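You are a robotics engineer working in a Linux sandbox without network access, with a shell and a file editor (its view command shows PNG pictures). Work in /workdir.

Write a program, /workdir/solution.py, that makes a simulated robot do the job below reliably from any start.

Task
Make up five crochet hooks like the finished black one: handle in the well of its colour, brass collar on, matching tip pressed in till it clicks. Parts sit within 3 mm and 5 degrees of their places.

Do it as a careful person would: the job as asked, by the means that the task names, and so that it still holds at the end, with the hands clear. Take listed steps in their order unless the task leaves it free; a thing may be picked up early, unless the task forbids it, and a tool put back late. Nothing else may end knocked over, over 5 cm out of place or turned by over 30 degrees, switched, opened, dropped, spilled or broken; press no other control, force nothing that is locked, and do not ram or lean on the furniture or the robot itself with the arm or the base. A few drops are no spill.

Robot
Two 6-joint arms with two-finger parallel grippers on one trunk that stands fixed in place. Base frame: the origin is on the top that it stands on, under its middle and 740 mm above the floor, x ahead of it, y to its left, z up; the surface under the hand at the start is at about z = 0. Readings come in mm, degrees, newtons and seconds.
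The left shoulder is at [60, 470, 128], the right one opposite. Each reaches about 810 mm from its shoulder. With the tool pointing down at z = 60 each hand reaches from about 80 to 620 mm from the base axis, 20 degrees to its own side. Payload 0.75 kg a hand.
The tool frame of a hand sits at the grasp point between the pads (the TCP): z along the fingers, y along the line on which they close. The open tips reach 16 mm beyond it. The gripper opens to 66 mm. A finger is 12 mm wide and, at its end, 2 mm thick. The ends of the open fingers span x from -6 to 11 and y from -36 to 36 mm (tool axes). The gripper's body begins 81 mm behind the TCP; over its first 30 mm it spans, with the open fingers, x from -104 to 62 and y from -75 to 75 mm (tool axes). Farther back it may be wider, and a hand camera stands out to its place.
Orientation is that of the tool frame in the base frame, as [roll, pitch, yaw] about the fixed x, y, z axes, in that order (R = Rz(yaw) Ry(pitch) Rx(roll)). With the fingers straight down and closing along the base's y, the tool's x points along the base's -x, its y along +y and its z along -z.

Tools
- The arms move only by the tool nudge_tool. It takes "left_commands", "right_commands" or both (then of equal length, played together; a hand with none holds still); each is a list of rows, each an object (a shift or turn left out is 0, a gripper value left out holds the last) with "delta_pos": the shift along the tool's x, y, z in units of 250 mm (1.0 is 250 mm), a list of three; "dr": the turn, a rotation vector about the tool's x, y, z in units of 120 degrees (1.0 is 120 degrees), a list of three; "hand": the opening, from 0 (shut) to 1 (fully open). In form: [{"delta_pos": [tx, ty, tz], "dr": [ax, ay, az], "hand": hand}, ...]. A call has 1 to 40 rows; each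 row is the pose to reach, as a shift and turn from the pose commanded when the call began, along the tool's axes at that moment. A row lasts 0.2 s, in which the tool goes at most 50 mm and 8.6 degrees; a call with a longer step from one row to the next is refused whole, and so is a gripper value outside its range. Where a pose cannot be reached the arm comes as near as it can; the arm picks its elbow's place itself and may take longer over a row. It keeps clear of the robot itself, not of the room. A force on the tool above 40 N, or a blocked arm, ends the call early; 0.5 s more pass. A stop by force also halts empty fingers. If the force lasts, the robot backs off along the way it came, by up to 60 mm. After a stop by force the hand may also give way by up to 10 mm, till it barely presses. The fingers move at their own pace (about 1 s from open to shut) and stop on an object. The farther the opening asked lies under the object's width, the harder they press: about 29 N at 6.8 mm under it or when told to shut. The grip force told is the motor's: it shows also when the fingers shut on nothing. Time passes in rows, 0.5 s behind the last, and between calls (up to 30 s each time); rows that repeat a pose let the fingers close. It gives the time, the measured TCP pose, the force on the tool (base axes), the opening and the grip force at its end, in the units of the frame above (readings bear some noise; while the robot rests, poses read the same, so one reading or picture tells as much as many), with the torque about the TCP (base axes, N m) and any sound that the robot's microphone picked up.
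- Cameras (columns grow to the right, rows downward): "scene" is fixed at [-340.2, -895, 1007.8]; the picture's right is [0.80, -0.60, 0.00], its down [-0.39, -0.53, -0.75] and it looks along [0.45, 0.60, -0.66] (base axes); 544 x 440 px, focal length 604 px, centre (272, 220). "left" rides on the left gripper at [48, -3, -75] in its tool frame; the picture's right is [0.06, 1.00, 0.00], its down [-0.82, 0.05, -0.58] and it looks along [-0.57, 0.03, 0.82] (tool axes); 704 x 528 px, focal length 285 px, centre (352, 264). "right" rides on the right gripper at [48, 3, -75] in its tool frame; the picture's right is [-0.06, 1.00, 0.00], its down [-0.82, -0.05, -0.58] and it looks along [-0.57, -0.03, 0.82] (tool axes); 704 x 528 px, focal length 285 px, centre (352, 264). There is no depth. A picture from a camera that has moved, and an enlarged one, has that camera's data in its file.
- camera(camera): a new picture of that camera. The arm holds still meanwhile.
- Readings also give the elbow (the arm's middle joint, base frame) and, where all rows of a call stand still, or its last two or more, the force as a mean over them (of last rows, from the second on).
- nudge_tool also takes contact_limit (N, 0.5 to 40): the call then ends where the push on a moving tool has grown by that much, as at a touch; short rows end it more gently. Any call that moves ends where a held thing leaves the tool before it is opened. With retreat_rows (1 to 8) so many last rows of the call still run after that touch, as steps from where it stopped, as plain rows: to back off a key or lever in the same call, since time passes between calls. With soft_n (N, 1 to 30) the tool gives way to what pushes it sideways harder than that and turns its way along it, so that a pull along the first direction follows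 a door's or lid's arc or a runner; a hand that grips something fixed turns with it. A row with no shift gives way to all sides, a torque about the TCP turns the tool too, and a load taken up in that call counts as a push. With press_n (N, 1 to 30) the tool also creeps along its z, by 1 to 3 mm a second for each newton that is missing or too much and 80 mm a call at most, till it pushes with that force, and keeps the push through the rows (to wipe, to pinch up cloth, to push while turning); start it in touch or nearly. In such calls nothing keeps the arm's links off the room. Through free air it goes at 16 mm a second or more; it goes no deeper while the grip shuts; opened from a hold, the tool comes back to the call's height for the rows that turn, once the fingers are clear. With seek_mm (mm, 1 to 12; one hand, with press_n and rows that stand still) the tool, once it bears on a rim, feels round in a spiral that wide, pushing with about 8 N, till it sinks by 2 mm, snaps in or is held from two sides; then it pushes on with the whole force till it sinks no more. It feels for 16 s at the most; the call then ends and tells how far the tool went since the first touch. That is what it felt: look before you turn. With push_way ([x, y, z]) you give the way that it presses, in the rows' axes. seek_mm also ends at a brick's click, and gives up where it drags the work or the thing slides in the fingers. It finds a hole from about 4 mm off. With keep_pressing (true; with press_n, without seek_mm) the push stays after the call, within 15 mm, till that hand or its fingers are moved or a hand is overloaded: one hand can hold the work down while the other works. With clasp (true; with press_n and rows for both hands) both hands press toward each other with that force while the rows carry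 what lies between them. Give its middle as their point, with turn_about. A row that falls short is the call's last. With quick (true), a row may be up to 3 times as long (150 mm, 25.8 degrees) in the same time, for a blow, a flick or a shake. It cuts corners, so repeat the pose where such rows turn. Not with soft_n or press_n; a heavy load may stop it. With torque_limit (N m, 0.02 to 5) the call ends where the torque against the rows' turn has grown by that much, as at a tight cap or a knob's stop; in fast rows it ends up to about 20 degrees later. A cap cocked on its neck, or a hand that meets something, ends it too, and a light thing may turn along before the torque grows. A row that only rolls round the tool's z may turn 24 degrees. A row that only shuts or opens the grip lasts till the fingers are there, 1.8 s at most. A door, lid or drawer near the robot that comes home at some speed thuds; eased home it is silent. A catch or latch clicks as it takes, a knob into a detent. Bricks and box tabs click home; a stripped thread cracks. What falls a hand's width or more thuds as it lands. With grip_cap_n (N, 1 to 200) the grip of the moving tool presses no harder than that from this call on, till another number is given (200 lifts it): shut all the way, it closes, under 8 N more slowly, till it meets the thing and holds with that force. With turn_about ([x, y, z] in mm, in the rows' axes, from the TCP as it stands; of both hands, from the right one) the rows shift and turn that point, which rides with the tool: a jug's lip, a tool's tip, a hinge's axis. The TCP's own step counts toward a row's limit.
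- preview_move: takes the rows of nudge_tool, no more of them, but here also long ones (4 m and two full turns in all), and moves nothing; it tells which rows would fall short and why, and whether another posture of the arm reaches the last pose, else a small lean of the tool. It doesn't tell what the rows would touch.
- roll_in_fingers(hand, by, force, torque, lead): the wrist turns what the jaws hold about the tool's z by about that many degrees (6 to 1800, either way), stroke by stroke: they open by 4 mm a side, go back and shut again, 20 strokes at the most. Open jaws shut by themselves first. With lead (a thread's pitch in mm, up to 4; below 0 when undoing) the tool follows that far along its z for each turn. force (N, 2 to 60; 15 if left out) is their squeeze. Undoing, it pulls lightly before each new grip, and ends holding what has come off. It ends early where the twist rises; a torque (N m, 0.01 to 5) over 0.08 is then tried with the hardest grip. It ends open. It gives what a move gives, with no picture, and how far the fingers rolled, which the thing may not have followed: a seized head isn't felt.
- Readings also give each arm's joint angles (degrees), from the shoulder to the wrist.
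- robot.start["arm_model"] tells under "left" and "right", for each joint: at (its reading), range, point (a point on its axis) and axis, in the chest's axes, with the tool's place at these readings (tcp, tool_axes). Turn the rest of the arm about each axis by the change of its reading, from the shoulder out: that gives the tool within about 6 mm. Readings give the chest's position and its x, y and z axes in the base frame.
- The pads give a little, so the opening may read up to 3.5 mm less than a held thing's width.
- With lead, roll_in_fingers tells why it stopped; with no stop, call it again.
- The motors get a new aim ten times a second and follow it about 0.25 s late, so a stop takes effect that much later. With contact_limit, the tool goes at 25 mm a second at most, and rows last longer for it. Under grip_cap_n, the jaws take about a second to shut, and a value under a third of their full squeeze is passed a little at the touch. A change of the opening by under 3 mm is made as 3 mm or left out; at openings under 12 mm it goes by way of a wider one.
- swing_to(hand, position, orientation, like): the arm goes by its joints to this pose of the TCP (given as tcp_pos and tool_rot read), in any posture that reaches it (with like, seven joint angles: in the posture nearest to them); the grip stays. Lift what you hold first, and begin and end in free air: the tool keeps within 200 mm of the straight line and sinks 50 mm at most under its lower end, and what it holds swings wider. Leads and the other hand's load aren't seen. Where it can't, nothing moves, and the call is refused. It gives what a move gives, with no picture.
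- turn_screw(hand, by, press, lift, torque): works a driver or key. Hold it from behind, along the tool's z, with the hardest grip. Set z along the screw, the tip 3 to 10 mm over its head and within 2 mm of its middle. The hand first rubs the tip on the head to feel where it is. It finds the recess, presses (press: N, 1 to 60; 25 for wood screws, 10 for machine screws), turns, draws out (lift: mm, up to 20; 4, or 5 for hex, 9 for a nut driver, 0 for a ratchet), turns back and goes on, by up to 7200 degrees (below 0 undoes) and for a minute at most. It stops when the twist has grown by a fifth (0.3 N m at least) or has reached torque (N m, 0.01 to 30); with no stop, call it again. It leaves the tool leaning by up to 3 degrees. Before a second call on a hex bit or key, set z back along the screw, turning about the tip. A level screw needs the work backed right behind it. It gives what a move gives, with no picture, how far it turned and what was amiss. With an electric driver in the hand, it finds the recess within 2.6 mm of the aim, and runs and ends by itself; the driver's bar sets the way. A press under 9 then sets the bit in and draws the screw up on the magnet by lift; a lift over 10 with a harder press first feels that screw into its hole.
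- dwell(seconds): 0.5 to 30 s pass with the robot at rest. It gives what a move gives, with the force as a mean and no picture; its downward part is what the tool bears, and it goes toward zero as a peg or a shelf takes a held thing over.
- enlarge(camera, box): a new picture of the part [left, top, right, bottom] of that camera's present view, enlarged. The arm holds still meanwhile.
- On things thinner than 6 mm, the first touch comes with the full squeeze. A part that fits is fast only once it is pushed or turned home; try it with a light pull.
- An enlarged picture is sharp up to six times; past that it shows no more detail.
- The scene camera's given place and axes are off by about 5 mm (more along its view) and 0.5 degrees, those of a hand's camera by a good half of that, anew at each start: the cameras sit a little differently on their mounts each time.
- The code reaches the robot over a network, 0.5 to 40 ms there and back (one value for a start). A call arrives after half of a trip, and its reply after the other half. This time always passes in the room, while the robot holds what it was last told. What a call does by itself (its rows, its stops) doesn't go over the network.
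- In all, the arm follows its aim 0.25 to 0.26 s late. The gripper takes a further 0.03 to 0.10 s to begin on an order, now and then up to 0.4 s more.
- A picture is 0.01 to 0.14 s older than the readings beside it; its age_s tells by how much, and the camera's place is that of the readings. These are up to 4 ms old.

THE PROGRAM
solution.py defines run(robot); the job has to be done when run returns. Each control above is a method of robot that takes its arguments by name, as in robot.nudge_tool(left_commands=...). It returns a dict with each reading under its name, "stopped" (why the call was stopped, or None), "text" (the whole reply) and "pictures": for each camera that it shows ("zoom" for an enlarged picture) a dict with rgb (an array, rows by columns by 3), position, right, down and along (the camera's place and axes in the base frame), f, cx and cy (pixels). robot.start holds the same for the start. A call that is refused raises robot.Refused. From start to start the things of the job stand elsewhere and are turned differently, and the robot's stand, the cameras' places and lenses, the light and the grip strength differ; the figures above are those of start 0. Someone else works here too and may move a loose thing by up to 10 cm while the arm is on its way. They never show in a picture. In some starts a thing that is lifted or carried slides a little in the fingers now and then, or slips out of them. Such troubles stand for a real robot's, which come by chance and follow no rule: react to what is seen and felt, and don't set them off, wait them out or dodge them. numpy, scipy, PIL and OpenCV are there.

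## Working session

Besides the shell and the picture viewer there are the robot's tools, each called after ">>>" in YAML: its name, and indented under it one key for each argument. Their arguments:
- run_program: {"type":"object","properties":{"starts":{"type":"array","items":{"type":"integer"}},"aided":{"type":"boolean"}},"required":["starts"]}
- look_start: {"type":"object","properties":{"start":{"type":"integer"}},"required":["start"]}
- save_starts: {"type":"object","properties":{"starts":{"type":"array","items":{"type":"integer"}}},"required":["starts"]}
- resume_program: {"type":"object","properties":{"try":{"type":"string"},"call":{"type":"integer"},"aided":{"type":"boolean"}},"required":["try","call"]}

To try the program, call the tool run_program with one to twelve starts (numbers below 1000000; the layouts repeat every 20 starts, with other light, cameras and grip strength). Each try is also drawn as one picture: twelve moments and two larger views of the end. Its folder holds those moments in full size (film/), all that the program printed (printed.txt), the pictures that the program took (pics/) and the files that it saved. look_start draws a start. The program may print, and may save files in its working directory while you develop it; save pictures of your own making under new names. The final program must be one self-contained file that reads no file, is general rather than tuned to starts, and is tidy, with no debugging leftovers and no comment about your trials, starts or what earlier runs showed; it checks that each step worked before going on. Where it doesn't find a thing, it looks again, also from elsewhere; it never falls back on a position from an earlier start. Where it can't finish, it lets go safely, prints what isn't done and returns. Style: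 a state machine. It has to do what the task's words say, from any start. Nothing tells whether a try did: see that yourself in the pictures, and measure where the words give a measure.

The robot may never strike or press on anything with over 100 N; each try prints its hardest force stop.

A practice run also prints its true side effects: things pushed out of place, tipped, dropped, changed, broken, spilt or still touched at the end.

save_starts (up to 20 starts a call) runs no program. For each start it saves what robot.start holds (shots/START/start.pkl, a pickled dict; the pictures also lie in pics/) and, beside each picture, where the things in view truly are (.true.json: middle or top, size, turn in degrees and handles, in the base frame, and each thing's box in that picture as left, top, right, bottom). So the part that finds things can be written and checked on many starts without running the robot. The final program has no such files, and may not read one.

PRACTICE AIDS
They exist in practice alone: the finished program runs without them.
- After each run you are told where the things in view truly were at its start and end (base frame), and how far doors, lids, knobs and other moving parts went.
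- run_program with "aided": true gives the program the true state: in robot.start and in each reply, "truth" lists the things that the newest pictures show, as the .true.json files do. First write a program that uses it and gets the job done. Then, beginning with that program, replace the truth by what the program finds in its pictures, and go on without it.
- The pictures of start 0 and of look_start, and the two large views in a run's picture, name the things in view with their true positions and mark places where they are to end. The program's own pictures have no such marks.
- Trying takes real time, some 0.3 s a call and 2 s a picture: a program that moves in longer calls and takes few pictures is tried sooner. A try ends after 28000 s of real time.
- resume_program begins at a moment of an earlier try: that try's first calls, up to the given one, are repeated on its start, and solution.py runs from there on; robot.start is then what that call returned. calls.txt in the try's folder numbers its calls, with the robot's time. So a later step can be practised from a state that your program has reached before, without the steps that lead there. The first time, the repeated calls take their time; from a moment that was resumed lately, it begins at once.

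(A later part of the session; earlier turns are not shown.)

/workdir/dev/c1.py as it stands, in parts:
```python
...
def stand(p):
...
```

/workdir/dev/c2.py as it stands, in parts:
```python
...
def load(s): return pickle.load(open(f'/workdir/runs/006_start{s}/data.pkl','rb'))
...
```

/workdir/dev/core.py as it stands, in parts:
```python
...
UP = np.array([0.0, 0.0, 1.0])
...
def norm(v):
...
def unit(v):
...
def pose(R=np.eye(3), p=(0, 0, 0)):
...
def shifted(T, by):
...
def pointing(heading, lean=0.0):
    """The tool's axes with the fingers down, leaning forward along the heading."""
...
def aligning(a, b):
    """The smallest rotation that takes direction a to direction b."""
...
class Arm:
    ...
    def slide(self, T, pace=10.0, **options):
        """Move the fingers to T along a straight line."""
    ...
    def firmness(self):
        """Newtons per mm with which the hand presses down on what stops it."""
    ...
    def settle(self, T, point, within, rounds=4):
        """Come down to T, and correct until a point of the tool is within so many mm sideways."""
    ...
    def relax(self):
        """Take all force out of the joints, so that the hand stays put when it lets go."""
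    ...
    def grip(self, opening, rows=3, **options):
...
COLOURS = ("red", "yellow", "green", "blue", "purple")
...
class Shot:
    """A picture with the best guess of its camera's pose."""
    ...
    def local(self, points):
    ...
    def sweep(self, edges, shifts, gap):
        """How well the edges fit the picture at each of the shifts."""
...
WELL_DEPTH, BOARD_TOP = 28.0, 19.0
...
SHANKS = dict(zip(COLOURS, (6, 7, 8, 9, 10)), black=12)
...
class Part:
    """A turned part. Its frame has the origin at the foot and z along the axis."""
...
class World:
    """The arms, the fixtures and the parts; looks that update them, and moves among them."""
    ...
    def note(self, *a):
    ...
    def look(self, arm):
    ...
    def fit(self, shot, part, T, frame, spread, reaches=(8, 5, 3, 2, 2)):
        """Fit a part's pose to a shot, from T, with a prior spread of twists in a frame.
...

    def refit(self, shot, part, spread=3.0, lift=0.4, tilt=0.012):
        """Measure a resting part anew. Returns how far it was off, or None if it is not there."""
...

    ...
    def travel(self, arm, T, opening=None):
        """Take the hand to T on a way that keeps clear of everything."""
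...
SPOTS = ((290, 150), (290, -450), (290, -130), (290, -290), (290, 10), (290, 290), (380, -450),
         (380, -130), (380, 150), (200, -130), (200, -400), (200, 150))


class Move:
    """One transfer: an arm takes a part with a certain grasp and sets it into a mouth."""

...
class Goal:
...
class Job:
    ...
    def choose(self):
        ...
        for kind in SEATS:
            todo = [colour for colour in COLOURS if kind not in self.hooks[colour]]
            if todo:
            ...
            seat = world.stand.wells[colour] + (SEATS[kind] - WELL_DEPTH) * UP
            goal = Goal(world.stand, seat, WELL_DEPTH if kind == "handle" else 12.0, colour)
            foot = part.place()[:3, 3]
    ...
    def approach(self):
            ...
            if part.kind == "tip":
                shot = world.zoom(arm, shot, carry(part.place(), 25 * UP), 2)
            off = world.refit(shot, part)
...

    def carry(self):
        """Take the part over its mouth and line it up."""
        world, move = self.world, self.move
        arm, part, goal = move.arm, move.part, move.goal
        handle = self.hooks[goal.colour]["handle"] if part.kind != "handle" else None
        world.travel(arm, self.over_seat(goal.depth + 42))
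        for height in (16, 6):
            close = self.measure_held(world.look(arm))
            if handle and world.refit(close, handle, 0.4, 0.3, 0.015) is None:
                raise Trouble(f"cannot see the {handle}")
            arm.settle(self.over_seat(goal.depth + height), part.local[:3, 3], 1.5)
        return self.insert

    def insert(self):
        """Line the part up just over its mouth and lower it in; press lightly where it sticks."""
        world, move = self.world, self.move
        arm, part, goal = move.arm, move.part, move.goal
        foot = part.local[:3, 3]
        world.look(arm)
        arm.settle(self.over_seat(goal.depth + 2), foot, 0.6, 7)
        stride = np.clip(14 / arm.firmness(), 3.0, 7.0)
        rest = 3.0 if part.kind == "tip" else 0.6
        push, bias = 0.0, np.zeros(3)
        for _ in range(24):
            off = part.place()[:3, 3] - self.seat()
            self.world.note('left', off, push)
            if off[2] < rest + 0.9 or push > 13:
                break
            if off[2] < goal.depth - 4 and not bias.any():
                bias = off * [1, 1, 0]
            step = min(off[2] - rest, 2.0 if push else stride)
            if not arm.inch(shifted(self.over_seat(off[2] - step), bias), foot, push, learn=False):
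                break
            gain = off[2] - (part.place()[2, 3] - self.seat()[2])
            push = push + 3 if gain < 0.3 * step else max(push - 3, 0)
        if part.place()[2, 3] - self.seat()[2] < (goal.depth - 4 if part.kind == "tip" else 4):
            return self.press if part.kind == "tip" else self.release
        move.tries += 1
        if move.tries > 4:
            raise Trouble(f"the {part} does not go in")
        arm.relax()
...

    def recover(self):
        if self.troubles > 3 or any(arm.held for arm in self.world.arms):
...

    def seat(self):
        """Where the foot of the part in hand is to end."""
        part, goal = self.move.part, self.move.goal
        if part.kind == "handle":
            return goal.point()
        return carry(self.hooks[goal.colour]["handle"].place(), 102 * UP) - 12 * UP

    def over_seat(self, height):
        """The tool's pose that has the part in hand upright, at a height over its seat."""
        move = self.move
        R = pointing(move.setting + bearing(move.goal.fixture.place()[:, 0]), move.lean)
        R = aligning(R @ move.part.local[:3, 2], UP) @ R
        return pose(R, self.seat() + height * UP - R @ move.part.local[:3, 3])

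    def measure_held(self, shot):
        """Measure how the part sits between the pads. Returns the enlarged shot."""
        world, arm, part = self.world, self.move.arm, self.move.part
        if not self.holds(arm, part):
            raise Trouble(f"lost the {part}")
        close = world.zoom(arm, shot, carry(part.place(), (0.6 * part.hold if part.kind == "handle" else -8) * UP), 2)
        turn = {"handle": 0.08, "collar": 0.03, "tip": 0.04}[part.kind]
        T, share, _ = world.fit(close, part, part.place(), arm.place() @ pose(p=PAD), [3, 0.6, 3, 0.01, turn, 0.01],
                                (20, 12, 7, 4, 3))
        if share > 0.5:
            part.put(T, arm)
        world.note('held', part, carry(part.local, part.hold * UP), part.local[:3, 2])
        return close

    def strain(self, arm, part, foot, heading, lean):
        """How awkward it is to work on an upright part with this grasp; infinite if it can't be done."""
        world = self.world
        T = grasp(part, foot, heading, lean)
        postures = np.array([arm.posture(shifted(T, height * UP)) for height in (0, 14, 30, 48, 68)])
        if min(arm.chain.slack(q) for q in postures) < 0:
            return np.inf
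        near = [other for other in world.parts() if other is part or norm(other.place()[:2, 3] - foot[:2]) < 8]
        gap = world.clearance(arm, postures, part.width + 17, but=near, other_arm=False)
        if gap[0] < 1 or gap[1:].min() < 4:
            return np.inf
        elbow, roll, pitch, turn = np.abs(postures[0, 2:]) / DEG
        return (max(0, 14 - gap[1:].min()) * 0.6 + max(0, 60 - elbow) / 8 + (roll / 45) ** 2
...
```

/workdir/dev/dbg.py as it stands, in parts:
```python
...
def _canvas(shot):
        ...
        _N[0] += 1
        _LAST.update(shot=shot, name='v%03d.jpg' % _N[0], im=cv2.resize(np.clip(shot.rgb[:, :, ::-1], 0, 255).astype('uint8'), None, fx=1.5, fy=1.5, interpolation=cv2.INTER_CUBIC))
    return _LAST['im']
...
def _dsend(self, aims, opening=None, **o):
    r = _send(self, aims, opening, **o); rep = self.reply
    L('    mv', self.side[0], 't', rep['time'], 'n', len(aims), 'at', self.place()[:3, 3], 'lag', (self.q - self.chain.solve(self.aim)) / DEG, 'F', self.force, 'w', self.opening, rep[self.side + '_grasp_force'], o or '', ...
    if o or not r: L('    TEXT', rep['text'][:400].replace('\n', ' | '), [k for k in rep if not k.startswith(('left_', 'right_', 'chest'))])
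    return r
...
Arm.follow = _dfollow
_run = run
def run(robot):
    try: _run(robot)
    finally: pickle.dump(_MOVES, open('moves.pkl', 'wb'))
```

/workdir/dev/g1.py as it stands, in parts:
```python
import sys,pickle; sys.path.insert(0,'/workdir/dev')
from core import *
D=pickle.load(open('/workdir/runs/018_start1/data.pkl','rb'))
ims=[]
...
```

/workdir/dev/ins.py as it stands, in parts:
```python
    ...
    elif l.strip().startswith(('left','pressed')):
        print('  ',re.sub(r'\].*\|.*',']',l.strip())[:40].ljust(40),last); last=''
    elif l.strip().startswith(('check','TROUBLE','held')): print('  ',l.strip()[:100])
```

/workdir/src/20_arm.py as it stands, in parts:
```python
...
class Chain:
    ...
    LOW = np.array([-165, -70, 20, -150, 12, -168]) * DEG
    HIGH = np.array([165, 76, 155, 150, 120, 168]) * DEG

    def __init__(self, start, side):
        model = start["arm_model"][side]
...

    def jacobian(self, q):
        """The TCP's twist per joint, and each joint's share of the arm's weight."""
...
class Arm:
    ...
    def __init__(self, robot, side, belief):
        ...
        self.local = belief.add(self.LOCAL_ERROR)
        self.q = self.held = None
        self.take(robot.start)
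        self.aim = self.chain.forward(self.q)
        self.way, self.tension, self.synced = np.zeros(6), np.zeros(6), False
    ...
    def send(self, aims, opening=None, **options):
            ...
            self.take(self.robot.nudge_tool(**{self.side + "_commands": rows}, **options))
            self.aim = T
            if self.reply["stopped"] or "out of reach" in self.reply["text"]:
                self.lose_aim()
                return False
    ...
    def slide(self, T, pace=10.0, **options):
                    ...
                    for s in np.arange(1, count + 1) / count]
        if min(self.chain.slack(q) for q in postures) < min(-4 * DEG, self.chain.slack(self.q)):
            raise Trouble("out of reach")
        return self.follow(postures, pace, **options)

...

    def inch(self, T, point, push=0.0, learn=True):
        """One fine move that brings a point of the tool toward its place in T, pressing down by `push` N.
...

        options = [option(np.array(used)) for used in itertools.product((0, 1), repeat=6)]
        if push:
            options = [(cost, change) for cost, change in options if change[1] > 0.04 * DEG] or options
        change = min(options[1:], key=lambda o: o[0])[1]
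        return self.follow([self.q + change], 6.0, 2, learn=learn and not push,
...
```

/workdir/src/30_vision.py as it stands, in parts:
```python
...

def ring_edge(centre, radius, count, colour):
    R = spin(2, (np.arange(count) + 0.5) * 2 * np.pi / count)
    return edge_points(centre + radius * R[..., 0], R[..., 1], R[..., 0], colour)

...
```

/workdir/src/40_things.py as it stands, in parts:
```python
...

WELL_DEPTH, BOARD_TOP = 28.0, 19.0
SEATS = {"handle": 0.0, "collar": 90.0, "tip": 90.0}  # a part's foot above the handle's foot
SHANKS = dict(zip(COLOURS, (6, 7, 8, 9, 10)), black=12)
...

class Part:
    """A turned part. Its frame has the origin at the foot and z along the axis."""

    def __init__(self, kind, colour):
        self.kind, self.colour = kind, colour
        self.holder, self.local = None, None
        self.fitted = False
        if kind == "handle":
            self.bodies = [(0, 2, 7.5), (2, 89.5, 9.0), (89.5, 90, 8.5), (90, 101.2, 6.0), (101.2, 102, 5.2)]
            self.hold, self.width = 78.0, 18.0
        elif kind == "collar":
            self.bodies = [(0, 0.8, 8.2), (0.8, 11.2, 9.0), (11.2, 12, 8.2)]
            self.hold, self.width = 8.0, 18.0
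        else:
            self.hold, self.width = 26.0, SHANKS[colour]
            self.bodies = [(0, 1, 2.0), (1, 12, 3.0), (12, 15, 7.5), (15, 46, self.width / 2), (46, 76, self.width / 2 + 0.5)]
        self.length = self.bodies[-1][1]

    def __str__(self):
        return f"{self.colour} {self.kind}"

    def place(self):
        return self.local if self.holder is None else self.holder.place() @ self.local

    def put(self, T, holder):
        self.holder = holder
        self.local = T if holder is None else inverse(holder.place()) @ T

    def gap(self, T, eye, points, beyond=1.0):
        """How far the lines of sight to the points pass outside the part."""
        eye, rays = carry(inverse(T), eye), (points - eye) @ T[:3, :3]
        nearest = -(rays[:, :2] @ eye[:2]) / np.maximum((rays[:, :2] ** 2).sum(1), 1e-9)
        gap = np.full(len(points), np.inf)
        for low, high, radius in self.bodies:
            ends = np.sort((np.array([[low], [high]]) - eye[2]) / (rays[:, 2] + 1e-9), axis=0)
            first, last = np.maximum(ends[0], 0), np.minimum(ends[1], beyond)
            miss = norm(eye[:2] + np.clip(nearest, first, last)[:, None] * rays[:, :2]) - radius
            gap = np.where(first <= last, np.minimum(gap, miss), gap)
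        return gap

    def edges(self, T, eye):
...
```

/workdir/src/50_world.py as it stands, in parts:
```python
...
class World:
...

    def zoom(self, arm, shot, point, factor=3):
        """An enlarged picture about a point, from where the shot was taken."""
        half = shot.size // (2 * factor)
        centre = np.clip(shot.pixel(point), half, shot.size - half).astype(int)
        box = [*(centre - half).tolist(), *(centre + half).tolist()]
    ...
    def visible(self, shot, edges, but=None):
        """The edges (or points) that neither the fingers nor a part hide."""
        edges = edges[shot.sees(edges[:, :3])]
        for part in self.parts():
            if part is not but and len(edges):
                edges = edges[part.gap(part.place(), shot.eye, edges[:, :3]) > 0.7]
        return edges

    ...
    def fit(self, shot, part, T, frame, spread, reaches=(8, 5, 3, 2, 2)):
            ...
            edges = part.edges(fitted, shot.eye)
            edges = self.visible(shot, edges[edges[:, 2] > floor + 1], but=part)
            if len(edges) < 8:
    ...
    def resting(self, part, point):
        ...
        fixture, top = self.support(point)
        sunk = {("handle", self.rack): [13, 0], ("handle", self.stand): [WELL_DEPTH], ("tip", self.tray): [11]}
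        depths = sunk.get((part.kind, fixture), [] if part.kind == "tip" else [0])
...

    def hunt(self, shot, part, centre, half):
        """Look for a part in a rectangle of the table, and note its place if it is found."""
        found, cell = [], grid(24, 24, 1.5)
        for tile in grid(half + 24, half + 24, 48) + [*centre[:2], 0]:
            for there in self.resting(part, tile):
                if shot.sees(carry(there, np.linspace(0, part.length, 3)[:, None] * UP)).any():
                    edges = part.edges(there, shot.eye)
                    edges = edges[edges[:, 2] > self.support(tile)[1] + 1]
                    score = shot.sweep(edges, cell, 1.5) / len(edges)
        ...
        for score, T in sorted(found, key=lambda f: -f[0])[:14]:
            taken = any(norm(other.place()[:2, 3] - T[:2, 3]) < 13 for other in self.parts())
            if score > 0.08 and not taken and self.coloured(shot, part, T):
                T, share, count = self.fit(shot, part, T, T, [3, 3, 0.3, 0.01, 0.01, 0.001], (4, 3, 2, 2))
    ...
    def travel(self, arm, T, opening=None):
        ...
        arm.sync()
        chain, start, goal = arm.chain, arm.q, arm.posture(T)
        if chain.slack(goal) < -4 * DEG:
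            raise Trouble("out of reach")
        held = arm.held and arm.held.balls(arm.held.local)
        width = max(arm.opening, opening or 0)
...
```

View /tmp/a.png

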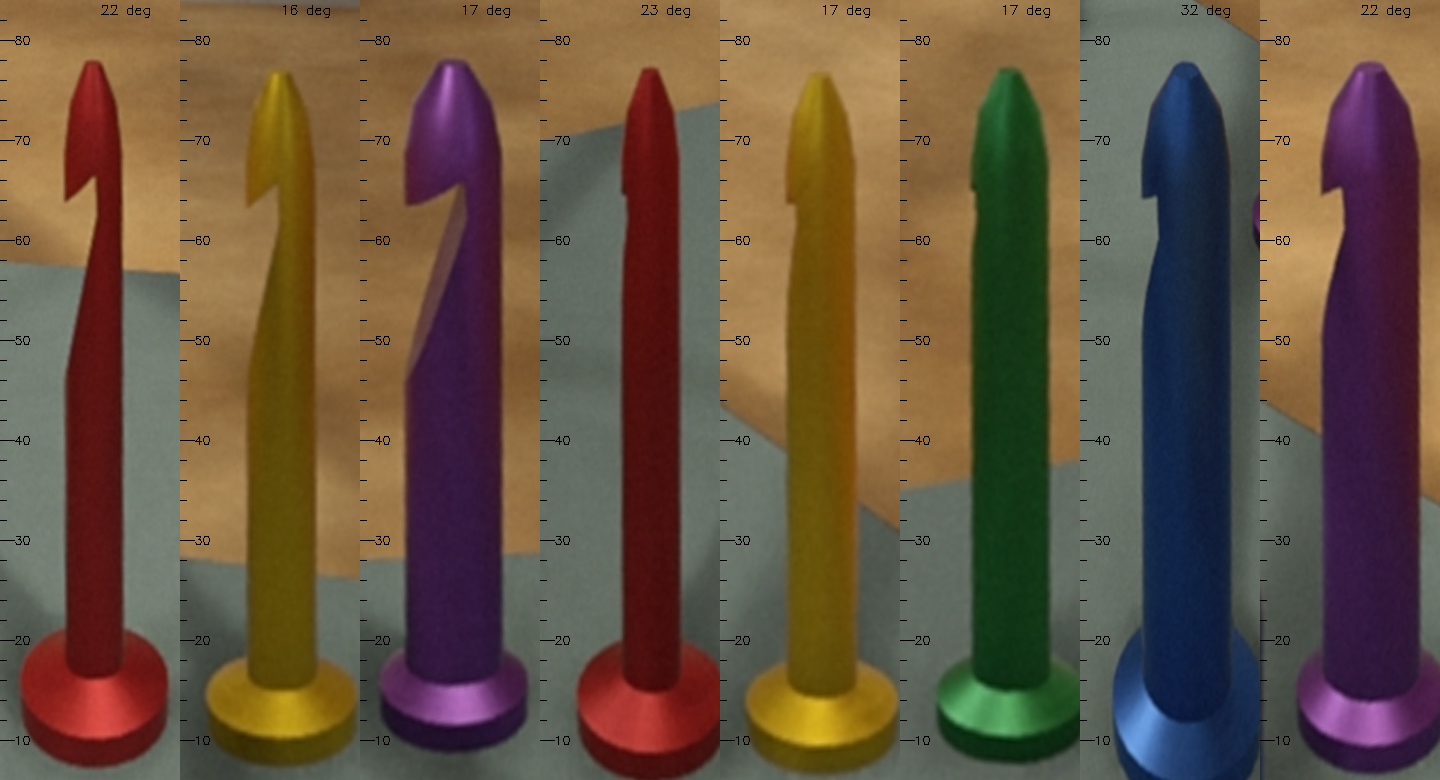

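```bash
cd /workdir; cat > dev/g2.py <<'EOF'
import sys,pickle; sys.path.insert(0,'/workdir/dev')
from core import *
D=pickle.load(open('/workdir/runs/018_start1/data.pkl','rb'))
ims=[]
for n in (0,2,5,7):
    k,T,C,f,c,rgb=D[n]
    eye=C[:3,3]; foot=np.r_[T[:2,3],7.5]; u=unit(np.cross(UP,foot-eye))
    zs=np.arange(80,60,-0.025); xs=np.arange(-6,7.5,0.03)
    P=foot+zs[:,None,None]*UP+xs[None,:,None]*u
    L=(P-eye)@C[:3,:3]; px=c+f*L[...,:2]/L[...,2:]
    im=cv2.remap(rgb,px.astype(np.float32),None,cv2.INTER_CUBIC).astype(float)
    out=[]
    for z in np.arange(66,78.1,1.0):
        row=im[int((80-z)/0.025)]; bg=(row[:8].mean(0)+row[-8:].mean(0))/2
        d=norm(row-bg); ins=np.where(d>0.5*np.percentile(d[d>0.3*d.max()],30))[0]
        out.append('%.2f'%((ins[-1]-ins[0])*0.03/SHANKS[k]) if d.max()>30 else '-')
    print(k,out)
    im=np.clip(im[:,:,::-1],0,255).astype('uint8').copy()
    for z in range(60,80): y=int((80-z)*40); cv2.line(im,(0,y),(10,y),(0,0,0),1); cv2.putText(im,str(z),(12,y+4),0,0.4,(0,0,0),1)
    ims.append(im)
cv2.imwrite('/tmp/a.png',cv2.resize(np.hstack(ims),None,fx=0.7,fy=0.7,interpolation=cv2.INTER_AREA))
EOF
python3 dev/g2.py
```

```text
red ['0.95', '0.95', '0.95', '0.94', '0.92', '0.88', '0.83', '0.81', '0.75', '0.62', '0.51', '0.38', '2.24']
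purple ['0.97', '0.97', '0.97', '0.96', '0.92', '0.88', '0.85', '0.81', '0.74', '0.62', '0.51', '0.38', '1.35']
green ['0.96', '0.96', '0.95', '0.92', '0.87', '0.82', '0.79', '0.76', '0.63', '0.53', '0.40', '0.31', '-']
purple ['0.98', '0.98', '0.99', '0.96', '0.92', '0.88', '0.84', '0.80', '0.71', '0.58', '0.47', '0.34', '0.26']
```

```bash
cd /workdir; python3 - <<'EOF'
import re
p='src/40_things.py'; s=open(p).read()
s=s[:s.index('class Part:')]
s=s.replace('SEATS = {"handle": 0.0, "collar": 90.0, "tip": 90.0}','SEATS = {"handle": 0.0, "collar": 90.0, "tip": 90.5}')
s=s.replace("WELL_DEPTH, BOARD_TOP = 28.0, 19.0","WELL_DEPTH, BOARD_TOP, STEM = 28.0, 19.0, 11.5")
s+='''class Part:
    """A turned part. Its frame has the origin at the foot and z along the axis."""

    def __init__(self, kind, colour):
        self.kind, self.colour = kind, colour
        self.holder, self.local = None, None
        self.fitted = False
        if kind == "handle":
            self.hold, self.width = 78.0, 18.0
            knots = [(0, 7.5), (1.5, 9), (89.5, 9), (90, 8.5), (90, 6), (101.2, 6), (102, 5.2)]
        elif kind == "collar":
            self.hold, self.width = 8.0, 18.0
            knots = [(0, 8.2), (0.8, 9), (11.2, 9), (12, 8.2)]
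        else:
            self.hold, self.width = 29.0, SHANKS[colour]
            r = self.width / 2
            knots = [(0, 2), (1.5, 3), (STEM, 3), (STEM, 7.5), (14.5, 7.5), (16.5, r), (68, r), (73, 0.8 * r),
                     (77, 0.28 * r)]
        self.length = knots[-1][0]
        self.profile = np.array([(0, 0), *knots, (self.length, 0)], float)  # rows of height and radius
        self.normals = unit(np.diff(self.profile, axis=0) * [1, -1])  # outward and upward, per face
        self.cones = np.hstack([self.profile[:-1], self.profile[1:]])[self.normals[:, 0] > 0]
        corners = zip(self.profile[1:], self.normals, self.normals[1:])
        self.rings = np.vstack([ring_edge(z * UP, r, 2 * int(4 + 1.2 * r), colour, unit(below + above))
                                for (z, r), below, above in corners if above[1] > below[1]])

    def __str__(self):
        return f"{self.colour} {self.kind}"

    def place(self):
        return self.local if self.holder is None else self.holder.place() @ self.local

    def put(self, T, holder):
        self.holder = holder
        self.local = T if holder is None else inverse(holder.place()) @ T

    def gap(self, T, eye, points, beyond=1.0):
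        """How far the lines of sight to the points pass outside the part."""
        eye, rays = carry(inverse(T), eye), (points - eye) @ T[:3, :3]
        low, r_low, high, r_high = self.cones.T[:, :, None]
        slope = (r_high - r_low) / (high - low)
        level = np.maximum((rays[:, :2] ** 2).sum(1), 1e-9)
        nearest = -(rays[:, :2] @ eye[:2]) / level
        rise = slope * rays[:, 2]
        nearest = nearest + norm(eye[:2] + nearest[:, None] * rays[:, :2]) * rise / np.sqrt(
            level * np.maximum(level - rise ** 2, 1e-9))
        ends = (np.array([low, high]) - eye[2]) / (rays[:, 2] + 1e-9)
        first, last = np.maximum(ends.min(0), 0), np.minimum(ends.max(0), beyond)
        at = eye + np.clip(nearest, first, last)[..., None] * rays
        gap = np.where(first <= last, norm(at[..., :2]) - r_low - slope * (at[..., 2] - low), np.inf).min(0)
        in_bore = (norm((eye + rays)[:, :2]) < 4.5) & (np.abs(eye[2] + rays[:, 2] - 11) < 2)
        return np.where(in_bore & (self.kind == "collar"), np.inf, gap)

    def edges(self, T, eye):
        """The outline as seen from the eye, and the mouth of the bore."""
        view, edges = carry(inverse(T), eye), [self.rings]
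        for low, r_low, high, r_high in self.cones:
            slope = (r_high - r_low) / (high - low)
            cosine = (r_low + slope * (view[2] - low)) / max(norm(view[:2]), 1e-6)
            for side in (-1, 1) if abs(cosine) < 0.9 and high - low > 2.5 else ():
                out = spin(2, bearing(view) + side * np.arccos(cosine))[:, 0]
                edges.append(line_edge(r_low * out + low * UP, r_high * out + high * UP, out - slope * UP,
                                       int((high - low) / 7) + 2, self.colour))
        edges = np.vstack(edges)
        edges = edges[self.gap(np.eye(4), view, edges[:, :3] + 0.03 * edges[:, 6:9], np.inf) > 0]
        from_above = view[2] > self.length + 0.6 * norm(view[:2])
        if self.kind == "tip":
            edges = edges[(edges[:, 2] < 46) | (edges[:, 2] > 67)]  # the hook's notch lies between
        elif self.kind == "handle" and from_above:
            edges = np.vstack([edges, ring_edge(101 * UP, 3.1, 12, "black")])
        elif from_above:
            mouth = ring_edge(11.2 * UP, 6.45, 20, self.colour, (-1, 0))
            edges = np.vstack([edges, mouth[mouth[:, :2] @ unit(view[:2]) > 0]])
        return carry_edges(T, edges)

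    def skin(self, T, eye):
        """Points that show the part's colour."""
        if self.kind == "collar":
            return carry(T, ring_edge(10 * UP, 8.0, 12, "brass")[:, :3])
        axis = carry(T, np.linspace(16, 0.85 * self.length, 12)[:, None] * UP)
        return axis + unit(eye - axis) * self.width

    def balls(self, T):
        """Spheres (centre and radius) that stand in for the part."""
        rows = [(z, max(r_low, r_high)) for low, r_low, high, r_high in self.cones if high - low > 2
                for z in np.linspace(low, high, 2 * int((high - low) / 11 + 1) + 1)[1::2]]
        heights, radii = np.array(rows).T
        return np.c_[carry(T, heights[:, None] * UP), radii]
'''
open(p,'w').write(s)

p='src/30_vision.py'; s=open(p).read()
s=s.replace('''def ring_edge(centre, radius, count, colour):
    R = spin(2, (np.arange(count) + 0.5) * 2 * np.pi / count)
    return edge_points(centre + radius * R[..., 0], R[..., 1], R[..., 0], colour)''','''def ring_edge(centre, radius, count, colour, out=(1, 0)):
    R = spin(2, (np.arange(count) + 0.5) * 2 * np.pi / count)
    return edge_points(centre + radius * R[..., 0], R[..., 1], out[0] * R[..., 0] + out[1] * UP, colour)''')
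open(p,'w').write(s)

p='src/10_geometry.py'; s=open(p).read()
s=s.replace('''    HIGH = np.array([165, 76, 155, 150, 120, 168]) * DEG
''','''    HIGH = np.array([165, 76, 155, 150, 120, 168]) * DEG
    STOPS = np.array([[-173, -88, 9, -170, 4, -173], [173, 80, 164, 170, 125, 173]]) * DEG
''')
s=s.replace('''    def jacobian(self, q):''','''    def within_stops(self, q):
        """The nearest posture that the joints allow; it must be near enough to do instead."""
        allowed = np.clip(q, *self.STOPS)
        if norm(self.links(allowed)[4] - self.links(q)[4]) > 15:
            raise Trouble("out of reach")
        return allowed

    def jacobian(self, q):''')
open(p,'w').write(s)

p='src/20_arm.py'; s=open(p).read()
s=s.replace('''        if min(self.chain.slack(q) for q in postures) < min(-4 * DEG, self.chain.slack(self.q)):
            raise Trouble("out of reach")
        return self.follow(postures, pace, **options)''','''        return self.follow([self.chain.within_stops(q) for q in postures], pace, **options)''')
s=s.replace('''    def inch(self, T, point, push=0.0, learn=True):''','''    def inch(self, T, point, push=0.0, learn=True, joints=(1, 1, 1, 1, 1, 1)):''')
s=s.replace('''        options = [option(np.array(used)) for used in itertools.product((0, 1), repeat=6)]
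        if push:
            options = [(cost, change) for cost, change in options if change[1] > 0.04 * DEG] or options
        change = min(options[1:], key=lambda o: o[0])[1]''','''        options = [option(np.array(used)) for used in itertools.product(*(range(1 + j) for j in joints))][1:]
        if push:
            options = [(cost, change) for cost, change in options if change[1] > 0.04 * DEG] or options
        change = min(options, key=lambda o: o[0])[1]''')
s=s.replace('''            self.aim = T
            if self.reply["stopped"]''','''            self.aim = T
            self.heard += [line for line in self.reply["text"].splitlines() if line.startswith("heard")]
            if self.reply["stopped"]''')
s=s.replace('''        self.q = self.held = None
''','''        self.q = self.held = None
        self.heard = []
''')
open(p,'w').write(s)

p='src/50_world.py'; s=open(p).read()
s=s.replace('''    def zoom(self, arm, shot, point, factor=3):
        """An enlarged picture about a point, from where the shot was taken."""
        half = shot.size // (2 * factor)
        centre = np.clip(shot.pixel(point), half, shot.size - half).astype(int)''','''    def zoom(self, arm, shot, points):
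        """A picture of the points, enlarged to twice the size, from where the shot was taken."""
        half, pixels = shot.size // 4, shot.pixel(np.array(points))
        centre = np.clip((pixels.min(0) + pixels.max(0)) / 2, half, shot.size - half).astype(int)''')
s=s.replace('''        """The edges (or points) that neither the fingers nor a part hide."""
        edges = edges[shot.sees(edges[:, :3])]
        for part in self.parts():
            if part is not but and len(edges):
                edges = edges[part.gap(part.place(), shot.eye, edges[:, :3]) > 0.7]
        return edges''','''        """The edges (or points) that nothing hides, and that have nothing of their colour behind them."""
        edges = edges[shot.sees(edges[:, :3])]
        for part in self.parts():
            if part is not but and len(edges):
                alike = but is not None and but.kind == "tip" and part.colour == but.colour
                edges = edges[part.gap(part.place(), shot.eye, edges[:, :3], np.inf if alike else 1.0) > 0.7]
        return edges''')
s=s.replace("edges = self.visible(shot, edges[edges[:, 2] > floor + 1], but=part)","edges = self.visible(shot, edges[edges[:, 2] > floor - 0.3], but=part)")
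s=s.replace("edges = edges[edges[:, 2] > self.support(tile)[1] + 1]","edges = edges[edges[:, 2] > self.support(tile)[1] - 0.3]")
s=s.replace('("tip", self.tray): [11]}','("tip", self.tray): [STEM]}')
s=s.replace('''    def hunt(self, shot, part, centre, half):
        """Look for a part in a rectangle of the table, and note its place if it is found."""
        found, cell = [], grid(24, 24, 1.5)
        for tile in grid(half + 24, half + 24, 48) + [*centre[:2], 0]:
            for there in self.resting(part, tile):''','''    def free(self, point):
        """Whether a part could stand here: no other part does, and it is no dot of the stand."""
        taken = [part.place()[:3, 3] for part in self.parts() if part.holder not in self.arms]
        taken += list(carry(self.stand.place(), list(self.stand.dots.values()))) * self.stand.found
        return all(norm(other[:2] - point[:2]) > 13 for other in taken)

    def hunt(self, shot, part, centre, half):
        """Look for a part in a rectangle of the table, and note its place if it is found."""
        found, cell = [], grid(24, 24, 1.5)
        for tile in grid(half + 24, half + 24, 48) + [*centre[:2], 0]:
            for there in self.resting(part, tile):''')
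s=s.replace('''            taken = any(norm(other.place()[:2, 3] - T[:2, 3]) < 13 for other in self.parts())
            if score > 0.08 and not taken and self.coloured(shot, part, T):''','''            if score > 0.08 and self.free(T[:3, 3]) and self.coloured(shot, part, T):''')
s=s.replace('''        chain, start, goal = arm.chain, arm.q, arm.posture(T)
        if chain.slack(goal) < -4 * DEG:
            raise Trouble("out of reach")
''','''        chain, start, goal = arm.chain, arm.q, arm.chain.within_stops(arm.posture(T))
''')
open(p,'w').write(s)
EOF
grep -n "def resting" -A 8 src/50_world.py; grep -n "found\|fix " runs/017_start0/log.txt | head -30 | cut -c1-120; grep -n -B6 "TROUBLE" runs/017_start3/log.txt | cut -c1-160 | head -20
```

```text
174:    def resting(self, part, point):
175-        """The upright poses that a loose part can have at a point of the table."""
176-        fixture, top = self.support(point)
177-        sunk = {("handle", self.rack): [13, 0], ("handle", self.stand): [WELL_DEPTH], ("tip", self.tray): [STEM]}
178-        depths = sunk.get((part.kind, fixture), [] if part.kind == "tip" else [0])
179-        return [pose(p=[*point[:2], top - depth]) for depth in depths]
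180-
181-    def free(self, point):
182-        """Whether a part could stand here: no other part does, and it is no dot of the stand."""
9:   fix left stand True 0.99 0.56 [247.5    6.    -0.21]
10:   fix left tip board True 0.67 0.19 [287.   195.5   -0.23]
11:   fix left tip board True 0.67 0.18 [287.5  195.    -0.21]
12:   fix left handle board True 0.95 0.13 [322.   185.     1.38]
17:   found red handle [369.64 208.28   5.93] [1.55, 1.07, 1.01]
26:   found green handle [264.16 137.07   6.03] [1.2, 0.87, 1.13, 0.85]
31:   found blue handle [358.49 149.4    5.95] [1.51, 1.14, 1.44]
34:   found purple handle [276.   193.36   6.07] [1.44, 1.24]
39:   fix right tip board True 0.97 1.29 [ 335.5  -405.     -1.48]
42:   found red tip [ 339.95 -419.49    7.98] [1.55]
50:   found yellow tip [ 398.76 -449.34    7.97] [1.55, 1.34, 1.22, 1.19, 1.46]
52:   found green tip [ 347.25 -489.22    7.99] [1.55]
54:   found blue tip [ 333.44 -349.69    7.99] [1.55]
57:   found purple tip [ 391.38 -379.45    7.99] [1.54, 1.51]
64:   found brass collar [ 279.43 -473.09   18.93] [1.11, 1.1, 1.26, 0.97, 0.96, 0.93]
70:   found brass collar [ 284.29 -520.95   18.96] [1.11, 1.1, 0.97, 0.96, 0.93]
75:   found brass collar [ 275.05 -425.84   18.94] [1.1, 0.97, 0.96, 0.93]
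79:   found brass collar [ 266.05 -331.84   18.95] [0.97, 0.96, 0.93]
82:   fix right stand False 0.99 1.24 [258.71  -3.2   -0.22]
92:   found brass collar [287.47  -0.15  39.02] [0.93, 0.86, 0.9, 0.86]
95:   fix right tip board False 1.0 2.68 [ 333.79 -416.68   -1.45]
96:   fix right stand False 1.0 2.02 [261.25  -4.5   -0.21]
102:   fix left stand False 1.0 0.26 [262.02  -6.32  -0.2 ]
109:   fix left handle board False 1.0 1.56 [319.19 185.49   1.4 ]
110:   fix left stand False 1.0 0.88 [262.72  -7.01  -0.2 ]
117:   found yellow handle [286.37 252.47   5.96] [1.55, 1.17]
123:   fix left handle board False 1.0 3.04 [320.83 184.17   1.4 ]
126:   fix left handle board False 1.0 0.2 [321.4  184.09   1.4 ]
129:   fix left handle board False 1.0 0.21 [321.5  184.03   1.4 ]
135:   fix left handle board False 1.0 0.61 [321.69 184.01   1.4 ]
279-    mv l t 212.0 n 4 at [280.54 239.3   93.76] lag [ 0.17  0.08  0.2  -0.34 -0.2   0.29] F [-0.2 -1.6  4.2] w 16.5 32.8   
280-    mv l t 214.3 n 9 at [279.19 240.49 121.27] lag [-0.2   1.45  0.91  0.3   0.22 -0.84] F [ 2.7 -0.3 -9.4] w 16.3 32.6   
281-   fix left handle board False 0.96 0.77 [336.15 183.38  -1.46]
282-   fit v028.jpg yellow handle share 1.0 42 bias -0.04 [1.72 0.07 1.44] [ 0.11 -1.84 -0.07]
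283-   held yellow handle [ 4.24  0.07 11.57] [-0.55  0.   -0.84]
284-   STATE carry ('left', 'yellow handle')
285:   TROUBLE out of reach
```

```bash
cd /workdir; python3 - <<'EOF'
p='src/50_world.py'; s=open(p).read()
a=s.index('    def free(self, point):'); b=s.index('    def refit(')
s=s[:a]+'''    def free(self, points):
        """For each of the points, whether a part could be there: no other is, and no dot of the stand."""
        taken = [part.place()[:3, 3] for part in self.parts() if part.holder not in self.arms]
        taken += list(carry(self.stand.place(), list(self.stand.dots.values()))) * self.stand.found
        return (norm(points[:, None, :2] - np.reshape(taken, (-1, 3))[:, :2]) > 13).all(1)

    def hunt(self, shot, part, centre, half):
        """Look for a part in a square of the table, and note its place if it is found."""
        found, cell = [], grid(24, 24, 1.5)
        for tile in grid(half + 24, half + 24, 48) + [*centre[:2], 0]:
            for there in self.resting(part, tile):
                if shot.sees(carry(there, np.linspace(0, part.length, 3)[:, None] * UP)).any():
                    edges = part.edges(there, shot.eye)
                    edges = edges[edges[:, 2] > self.support(tile)[1] - 0.3]
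                    score = shot.sweep(edges, cell, 1.5) / len(edges) * self.free(tile + cell)
                    T = shifted(there, cell[score.argmax()])
                    if score.max() > 0.08 and self.coloured(shot, part, T):
                        found.append((score.max(), T))
        results = []
        for score, T in sorted(found, key=lambda f: -f[0])[:6]:
            T, share, count = self.fit(shot, part, T, T, [3, 3, 0.3, 0.01, 0.01, 0.001], (4, 3, 2, 2))
            if share > 0.62 and count >= 10 and self.free(T[None, :3, 3])[0]:
                results.append((share + score + 0.25 * (T[2, 3] < self.support(T[:3, 3])[1] - 5), T))
        if results:
            T = max(results, key=lambda r: r[0])[1]
            part.put(T, self.support(T[:3, 3])[0])
            self.note('found', part, T[:3, 3], [round(float(r[0]), 2) for r in results])
        return bool(results)

'''+s[b:]
open(p,'w').write(s)

p='src/60_job.py'; s=open(p).read()
s=s.replace("todo = [colour for colour in COLOURS if kind not in self.hooks[colour]]","todo = [colour for colour, hook in self.hooks.items() if kind not in hook]")
s=s.replace('''WELL_DEPTH if kind == "handle" else 12.0, colour)''','''DEPTHS[kind], colour)''')
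s=s.replace('''class Move:''','''DEPTHS = {"handle": WELL_DEPTH, "collar": 12.0, "tip": STEM}  # from a part's mouth down to its seat


class Move:''',1).replace('''(200, 150))


DEPTHS''','''(200, 150))
DEPTHS''')
s=s.replace("shot = world.zoom(arm, shot, carry(part.place(), 25 * UP), 2)","shot = world.zoom(arm, shot, part.ends())")
a=s.index('    def carry(self):'); b=s.index('    def recover(self):')
s=s[:a]+'''    def carry(self):
        """Take the part over its mouth."""
        self.world.travel(self.move.arm, self.over_seat(self.move.goal.depth + 42))
        return self.line_up

    def line_up(self):
        """Come down in steps to just over the mouth, measuring the part and the mouth."""
        world, move = self.world, self.move
        arm, part, goal = move.arm, move.part, move.goal
        handle = self.hooks[goal.colour]["handle"] if part.kind != "handle" else None
        for height, within in ((20, 1.5), (7, 1.5)):
            close = self.measure_held(world.look(arm))
            if handle and world.refit(close, handle, 0.4, 0.3, 0.015) is None:
                raise Trouble(f"cannot see the {handle}")
            arm.settle(self.over_seat(goal.depth + height), part.local[:3, 3], within)
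        world.look(arm)
        arm.settle(self.over_seat(goal.depth + 2), part.local[:3, 3], 0.6, 7)
        return self.insert

    def insert(self):
        """Lower the part in, pressing lightly where it sticks."""
        world, move = self.world, self.move
        arm, part, goal = move.arm, move.part, move.goal
        stride = np.clip(14 / arm.firmness(), 3.0, 7.0)
        rest = 3.0 if part.kind == "tip" else 0.6
        push, bias = 0.0, np.zeros(3)
        for _ in range(24):
            off = part.place()[:3, 3] - self.seat()
            self.world.note('left', off, push, part.place()[:2, 2] / DEG)
            if off[2] < rest + 0.9 or push > 13:
                break
            if off[2] < goal.depth - 4 and not bias.any():
                bias = off * [1, 1, 0]
            step = min(off[2] - rest, 2.0 if push else stride)
            if not self.sink(step, bias, push):
                break
            push = push + 3 if off[2] - self.height() < 0.3 * step else max(push - 3, 0)
        if self.height() < (goal.depth - 4 if part.kind == "tip" else 4):
            return self.press if part.kind == "tip" else self.release
        move.tries += 1
        if move.tries > 4:
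            raise Trouble(f"the {part} does not go in")
        arm.relax()
        arm.slide(shifted(arm.place(), (goal.depth + 20 - self.height()) * UP), learn=False)
        return self.line_up

    def press(self):
        """Push the tip straight down, harder and harder, until it clicks."""
        arm, part = self.move.arm, self.move.part
        arm.heard.clear()
        bias = (part.place()[:3, 3] - self.seat()) * [1, 1, 0]
        for push in range(5, 30, 3):
            done = self.sink(1.0, bias, push)
            self.world.note('pressed', push, part.place()[:3, 3] - self.seat(), part.place()[:2, 2] / DEG, arm.heard)
            if not done or self.height() < -3 or any("click" in sound for sound in arm.heard):
                break
        return self.release

    def release(self):
        world, move = self.world, self.move
        arm, part, goal = move.arm, move.part, move.goal
        seat = self.seat()
        arm.relax()
        arm.grip(move.opening - 3)
        arm.held = None
        part.put(pose(p=seat), goal.fixture)
        arm.slide(shifted(arm.place(), (part.length - part.hold + 25) * UP), 15.0, learn=False)
        return self.check

    def check(self):
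        """See that the part sits in its place."""
        world, move = self.world, self.move
        arm, part, goal = move.arm, move.part, move.goal
        shot = world.zoom(arm, world.look(arm), part.ends())
        off = world.refit(shot, part, 0.6, 4.0)
        world.note('check', part, off)
        if goal.colour:
            self.hooks[goal.colour][part.kind], part.fitted = part, True
        else:
            world.holes = [hole for hole in world.holes if norm(hole - goal.seat) > 5]
        return self.choose

'''+s[b:]
a=s.index('    def seat(self):'); b=s.index('    def strain(')
s=s[:a]+'''    def seat(self):
        """Where the foot of the part in hand is to end."""
        part, goal = self.move.part, self.move.goal
        if part.kind == "handle":
            return goal.point()
        return self.hooks[goal.colour]["handle"].ends()[1] - goal.depth * UP

    def height(self):
        return self.move.part.place()[2, 3] - self.seat()[2]

    def over_seat(self, height):
        """The tool's pose that has the part in hand upright, at a height over its seat.

        A collar or a tip is lowered by the shoulder alone, so it starts with a lean that this undoes.
        """
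        move, axis = self.move, UP
        if move.part.kind != "handle":
            out = (self.seat() - move.arm.chain.shoulder) * [1, 1, 0]
            axis = UP - out * (min(height, move.goal.depth + 2) - 3) / (out @ out)
        R = pointing(move.setting + bearing(move.goal.fixture.place()[:, 0]), move.lean)
        R = aligning(R @ move.part.local[:3, 2], axis) @ R
        return pose(R, self.seat() + height * UP - R @ move.part.local[:3, 3])

    def sink(self, step, bias, push):
        """Lower the part by a step, keeping its foot at `bias` beside the seat."""
        arm, part = self.move.arm, self.move.part
        T = shifted(self.over_seat(self.height() - step), bias)
        joints = (1, 1, 1, 1, 1, 1) if part.kind == "handle" else (1, 1, 0, 1, 1, 0)
        return arm.inch(T, part.local[:3, 3], push, False, joints)

    def measure_held(self, shot):
        """Measure how the part sits between the pads. Returns the enlarged shot."""
        world, arm, part = self.world, self.move.arm, self.move.part
        if not self.holds(arm, part):
            raise Trouble(f"lost the {part}")
        close = world.zoom(arm, shot, [part.ends()[0] - 30 * UP, part.ends()[1]])
        turn = {"handle": 0.08, "collar": 0.03, "tip": 0.04}[part.kind]
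        T, share, _ = world.fit(close, part, part.place(), arm.place() @ pose(p=PAD), [2, 0.5, 2, 0.01, turn, 0.01],
                                (20, 12, 7, 4, 3))
        if share > 0.5:
            part.put(T, arm)
        world.note('held', part, carry(part.local, part.hold * UP), part.local[:3, 2])
        return close

'''+s[b:]
s=s.replace("if min(arm.chain.slack(q) for q in postures) < 0:","if min(arm.chain.slack(q) for q in postures) < 0:")
open(p,'w').write(s)

p='src/40_things.py'; s=open(p).read()
s=s.replace('''    def gap(self, T, eye''','''    def ends(self):
        return carry(self.place(), [0 * UP, self.length * UP])

    def gap(self, T, eye''')
open(p,'w').write(s)

p='dev/dbg.py'; s=open(p).read()
s=s.replace("[l for l in rep['text'].split('\\n') if 'sound' in l or 'click' in l or 'thud' in l] or ''","[l for l in rep['text'].split('\\n') if 'sound' in l or 'click' in l or 'heard' in l] or ''")
s=s.replace('''_run = run
''','''class _P(pickle.Pickler):
    def persistent_id(self, o): return 'robot' if o is _JOB[0].robot else None
_JOB = []; _CALLS = [0]; _ONLY = None
def _dump(name, extra=None):
    job = _JOB[0]; saved = [a.reply for a in job.world.arms]
    for a in job.world.arms: a.reply = {k: v for k, v in a.reply.items() if k != 'pictures'}
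    def plain(o):
        return o
    with open(name, 'wb') as f: _P(f).dump((job, extra))
    for a, r in zip(job.world.arms, saved): a.reply = r
class _Counted:
    def __init__(self, robot): self._r = robot; self.start = robot.start; self.Refused = robot.Refused
    def __getattr__(self, name):
        f = getattr(self._r, name)
        def call(*a, **k):
            _CALLS[0] += 1; r = f(*a, **k)
            if r.get('truth'): _TRUTH.append((_CALLS[0], r['truth']))
            if r.get('pictures'):
                _LAST['pic'] = _CALLS[0]; _LAST['arg'] = k
                _LAST['raw'] = {kk: v for kk, v in list(r['pictures'].values())[0].items() if kk != 'rgb'}
            return r
        return call
_TRUTH = []
_shot_init = Shot.__init__
def _dshot(self, picture, *a, **k):
    _shot_init(self, picture, *a, **k); self.call = _CALLS[0]
Shot.__init__ = _dshot
_fit = World.fit
def _dfit(self, shot, part, T, *a, **k):
    if _LAST.get('dumped') is not shot:
        _LAST['dumped'] = shot
        _dump('s%04d.pkl' % shot.call, dict(T=shot.T, focal=shot.focal, centre=shot.centre, fingers=shot.fingers, png=cv2.imencode('.png', shot.rgb.astype('uint8'))[1], part=part, state=_LAST.get('state')))
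    return _fit(self, shot, part, T, *a, **k)
World.fit = _dfit
_note0 = World.note
def _note1(self, kind, *a):
    if kind == 'STATE':
        _LAST['state'] = a[0]; a = a + ('call', _CALLS[0])
        if a[0] in ('choose', 'carry', 'insert', 'recover'): _dump('j%04d.pkl' % _CALLS[0], a[0])
    _note0(self, kind, *a)
World.note = _note1
def _run(robot):
    job = Job(_Counted(robot)); _JOB.append(job)
    if _ONLY: job.hooks = {c: {} for c in _ONLY}
    job.run()
''')
s=s.replace("finally: pickle.dump(_MOVES, open('moves.pkl', 'wb'))","finally: pickle.dump(_MOVES, open('moves.pkl', 'wb')); pickle.dump(_TRUTH, open('truth.pkl', 'wb'))")
s=s.replace("_LAST.update(shot=shot, name='v%03d.jpg' % _N[0],","_LAST.update(shot=shot, name='v%04d.jpg' % shot.call,")
open(p,'w').write(s)
EOF
echo "_ONLY = ('red', 'purple')" > dev/only.py
sed -i 's/(.left.,.pressed.)/("left","pressed")/; s/\[:40\].ljust(40)/[:62].ljust(62)/' dev/ins.py
dev/build.sh dev/dbg.py dev/only.py; python3 - <<'EOF'
import sys; sys.path.insert(0,'/workdir/dev')
from core import *
import time
for k,c in (('tip','red'),('handle','red'),('collar','brass')):
    p=Part(k,c); t=time.time()
    for eye in ([45,0,110.],[200,0,40],[30,0,220]):
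        e=p.edges(np.eye(4),np.array(eye)); print(k,eye,len(e),sorted(set(np.round(e[:,2]).astype(int).tolist())))
    print(time.time()-t)
EOF
```

```text
tip [45, 0, 110.0] 50 [12, 14, 31, 37, 42, 68, 69, 72, 73, 74, 76, 77]
tip [200, 0, 40] 58 [0, 2, 3, 6, 10, 12, 14, 19, 25, 31, 37, 42, 68, 69, 72, 74, 76, 77]
tip [30, 0, 220] 40 [12, 14, 68, 69, 72, 73]
0.003559589385986328
handle [45, 0, 110.0] 66 [2, 5, 11, 17, 24, 30, 36, 42, 49, 55, 61, 68, 74, 80, 86, 90, 96, 99, 101, 102]
handle [200, 0, 40] 70 [0, 2, 5, 11, 17, 24, 30, 36, 42, 49, 55, 61, 68, 74, 80, 86, 90, 92, 96, 99, 101, 102]
handle [30, 0, 220] 72 [2, 5, 11, 17, 24, 30, 36, 42, 49, 55, 61, 68, 74, 80, 86, 90, 101]
0.002075672149658203
collar [45, 0, 110.0] 44 [1, 3, 6, 9, 11]
collar [200, 0, 40] 38 [0, 1, 3, 6, 9, 11, 12]
collar [30, 0, 220] 46 [1, 3, 6, 9, 11]
0.0013077259063720703
```

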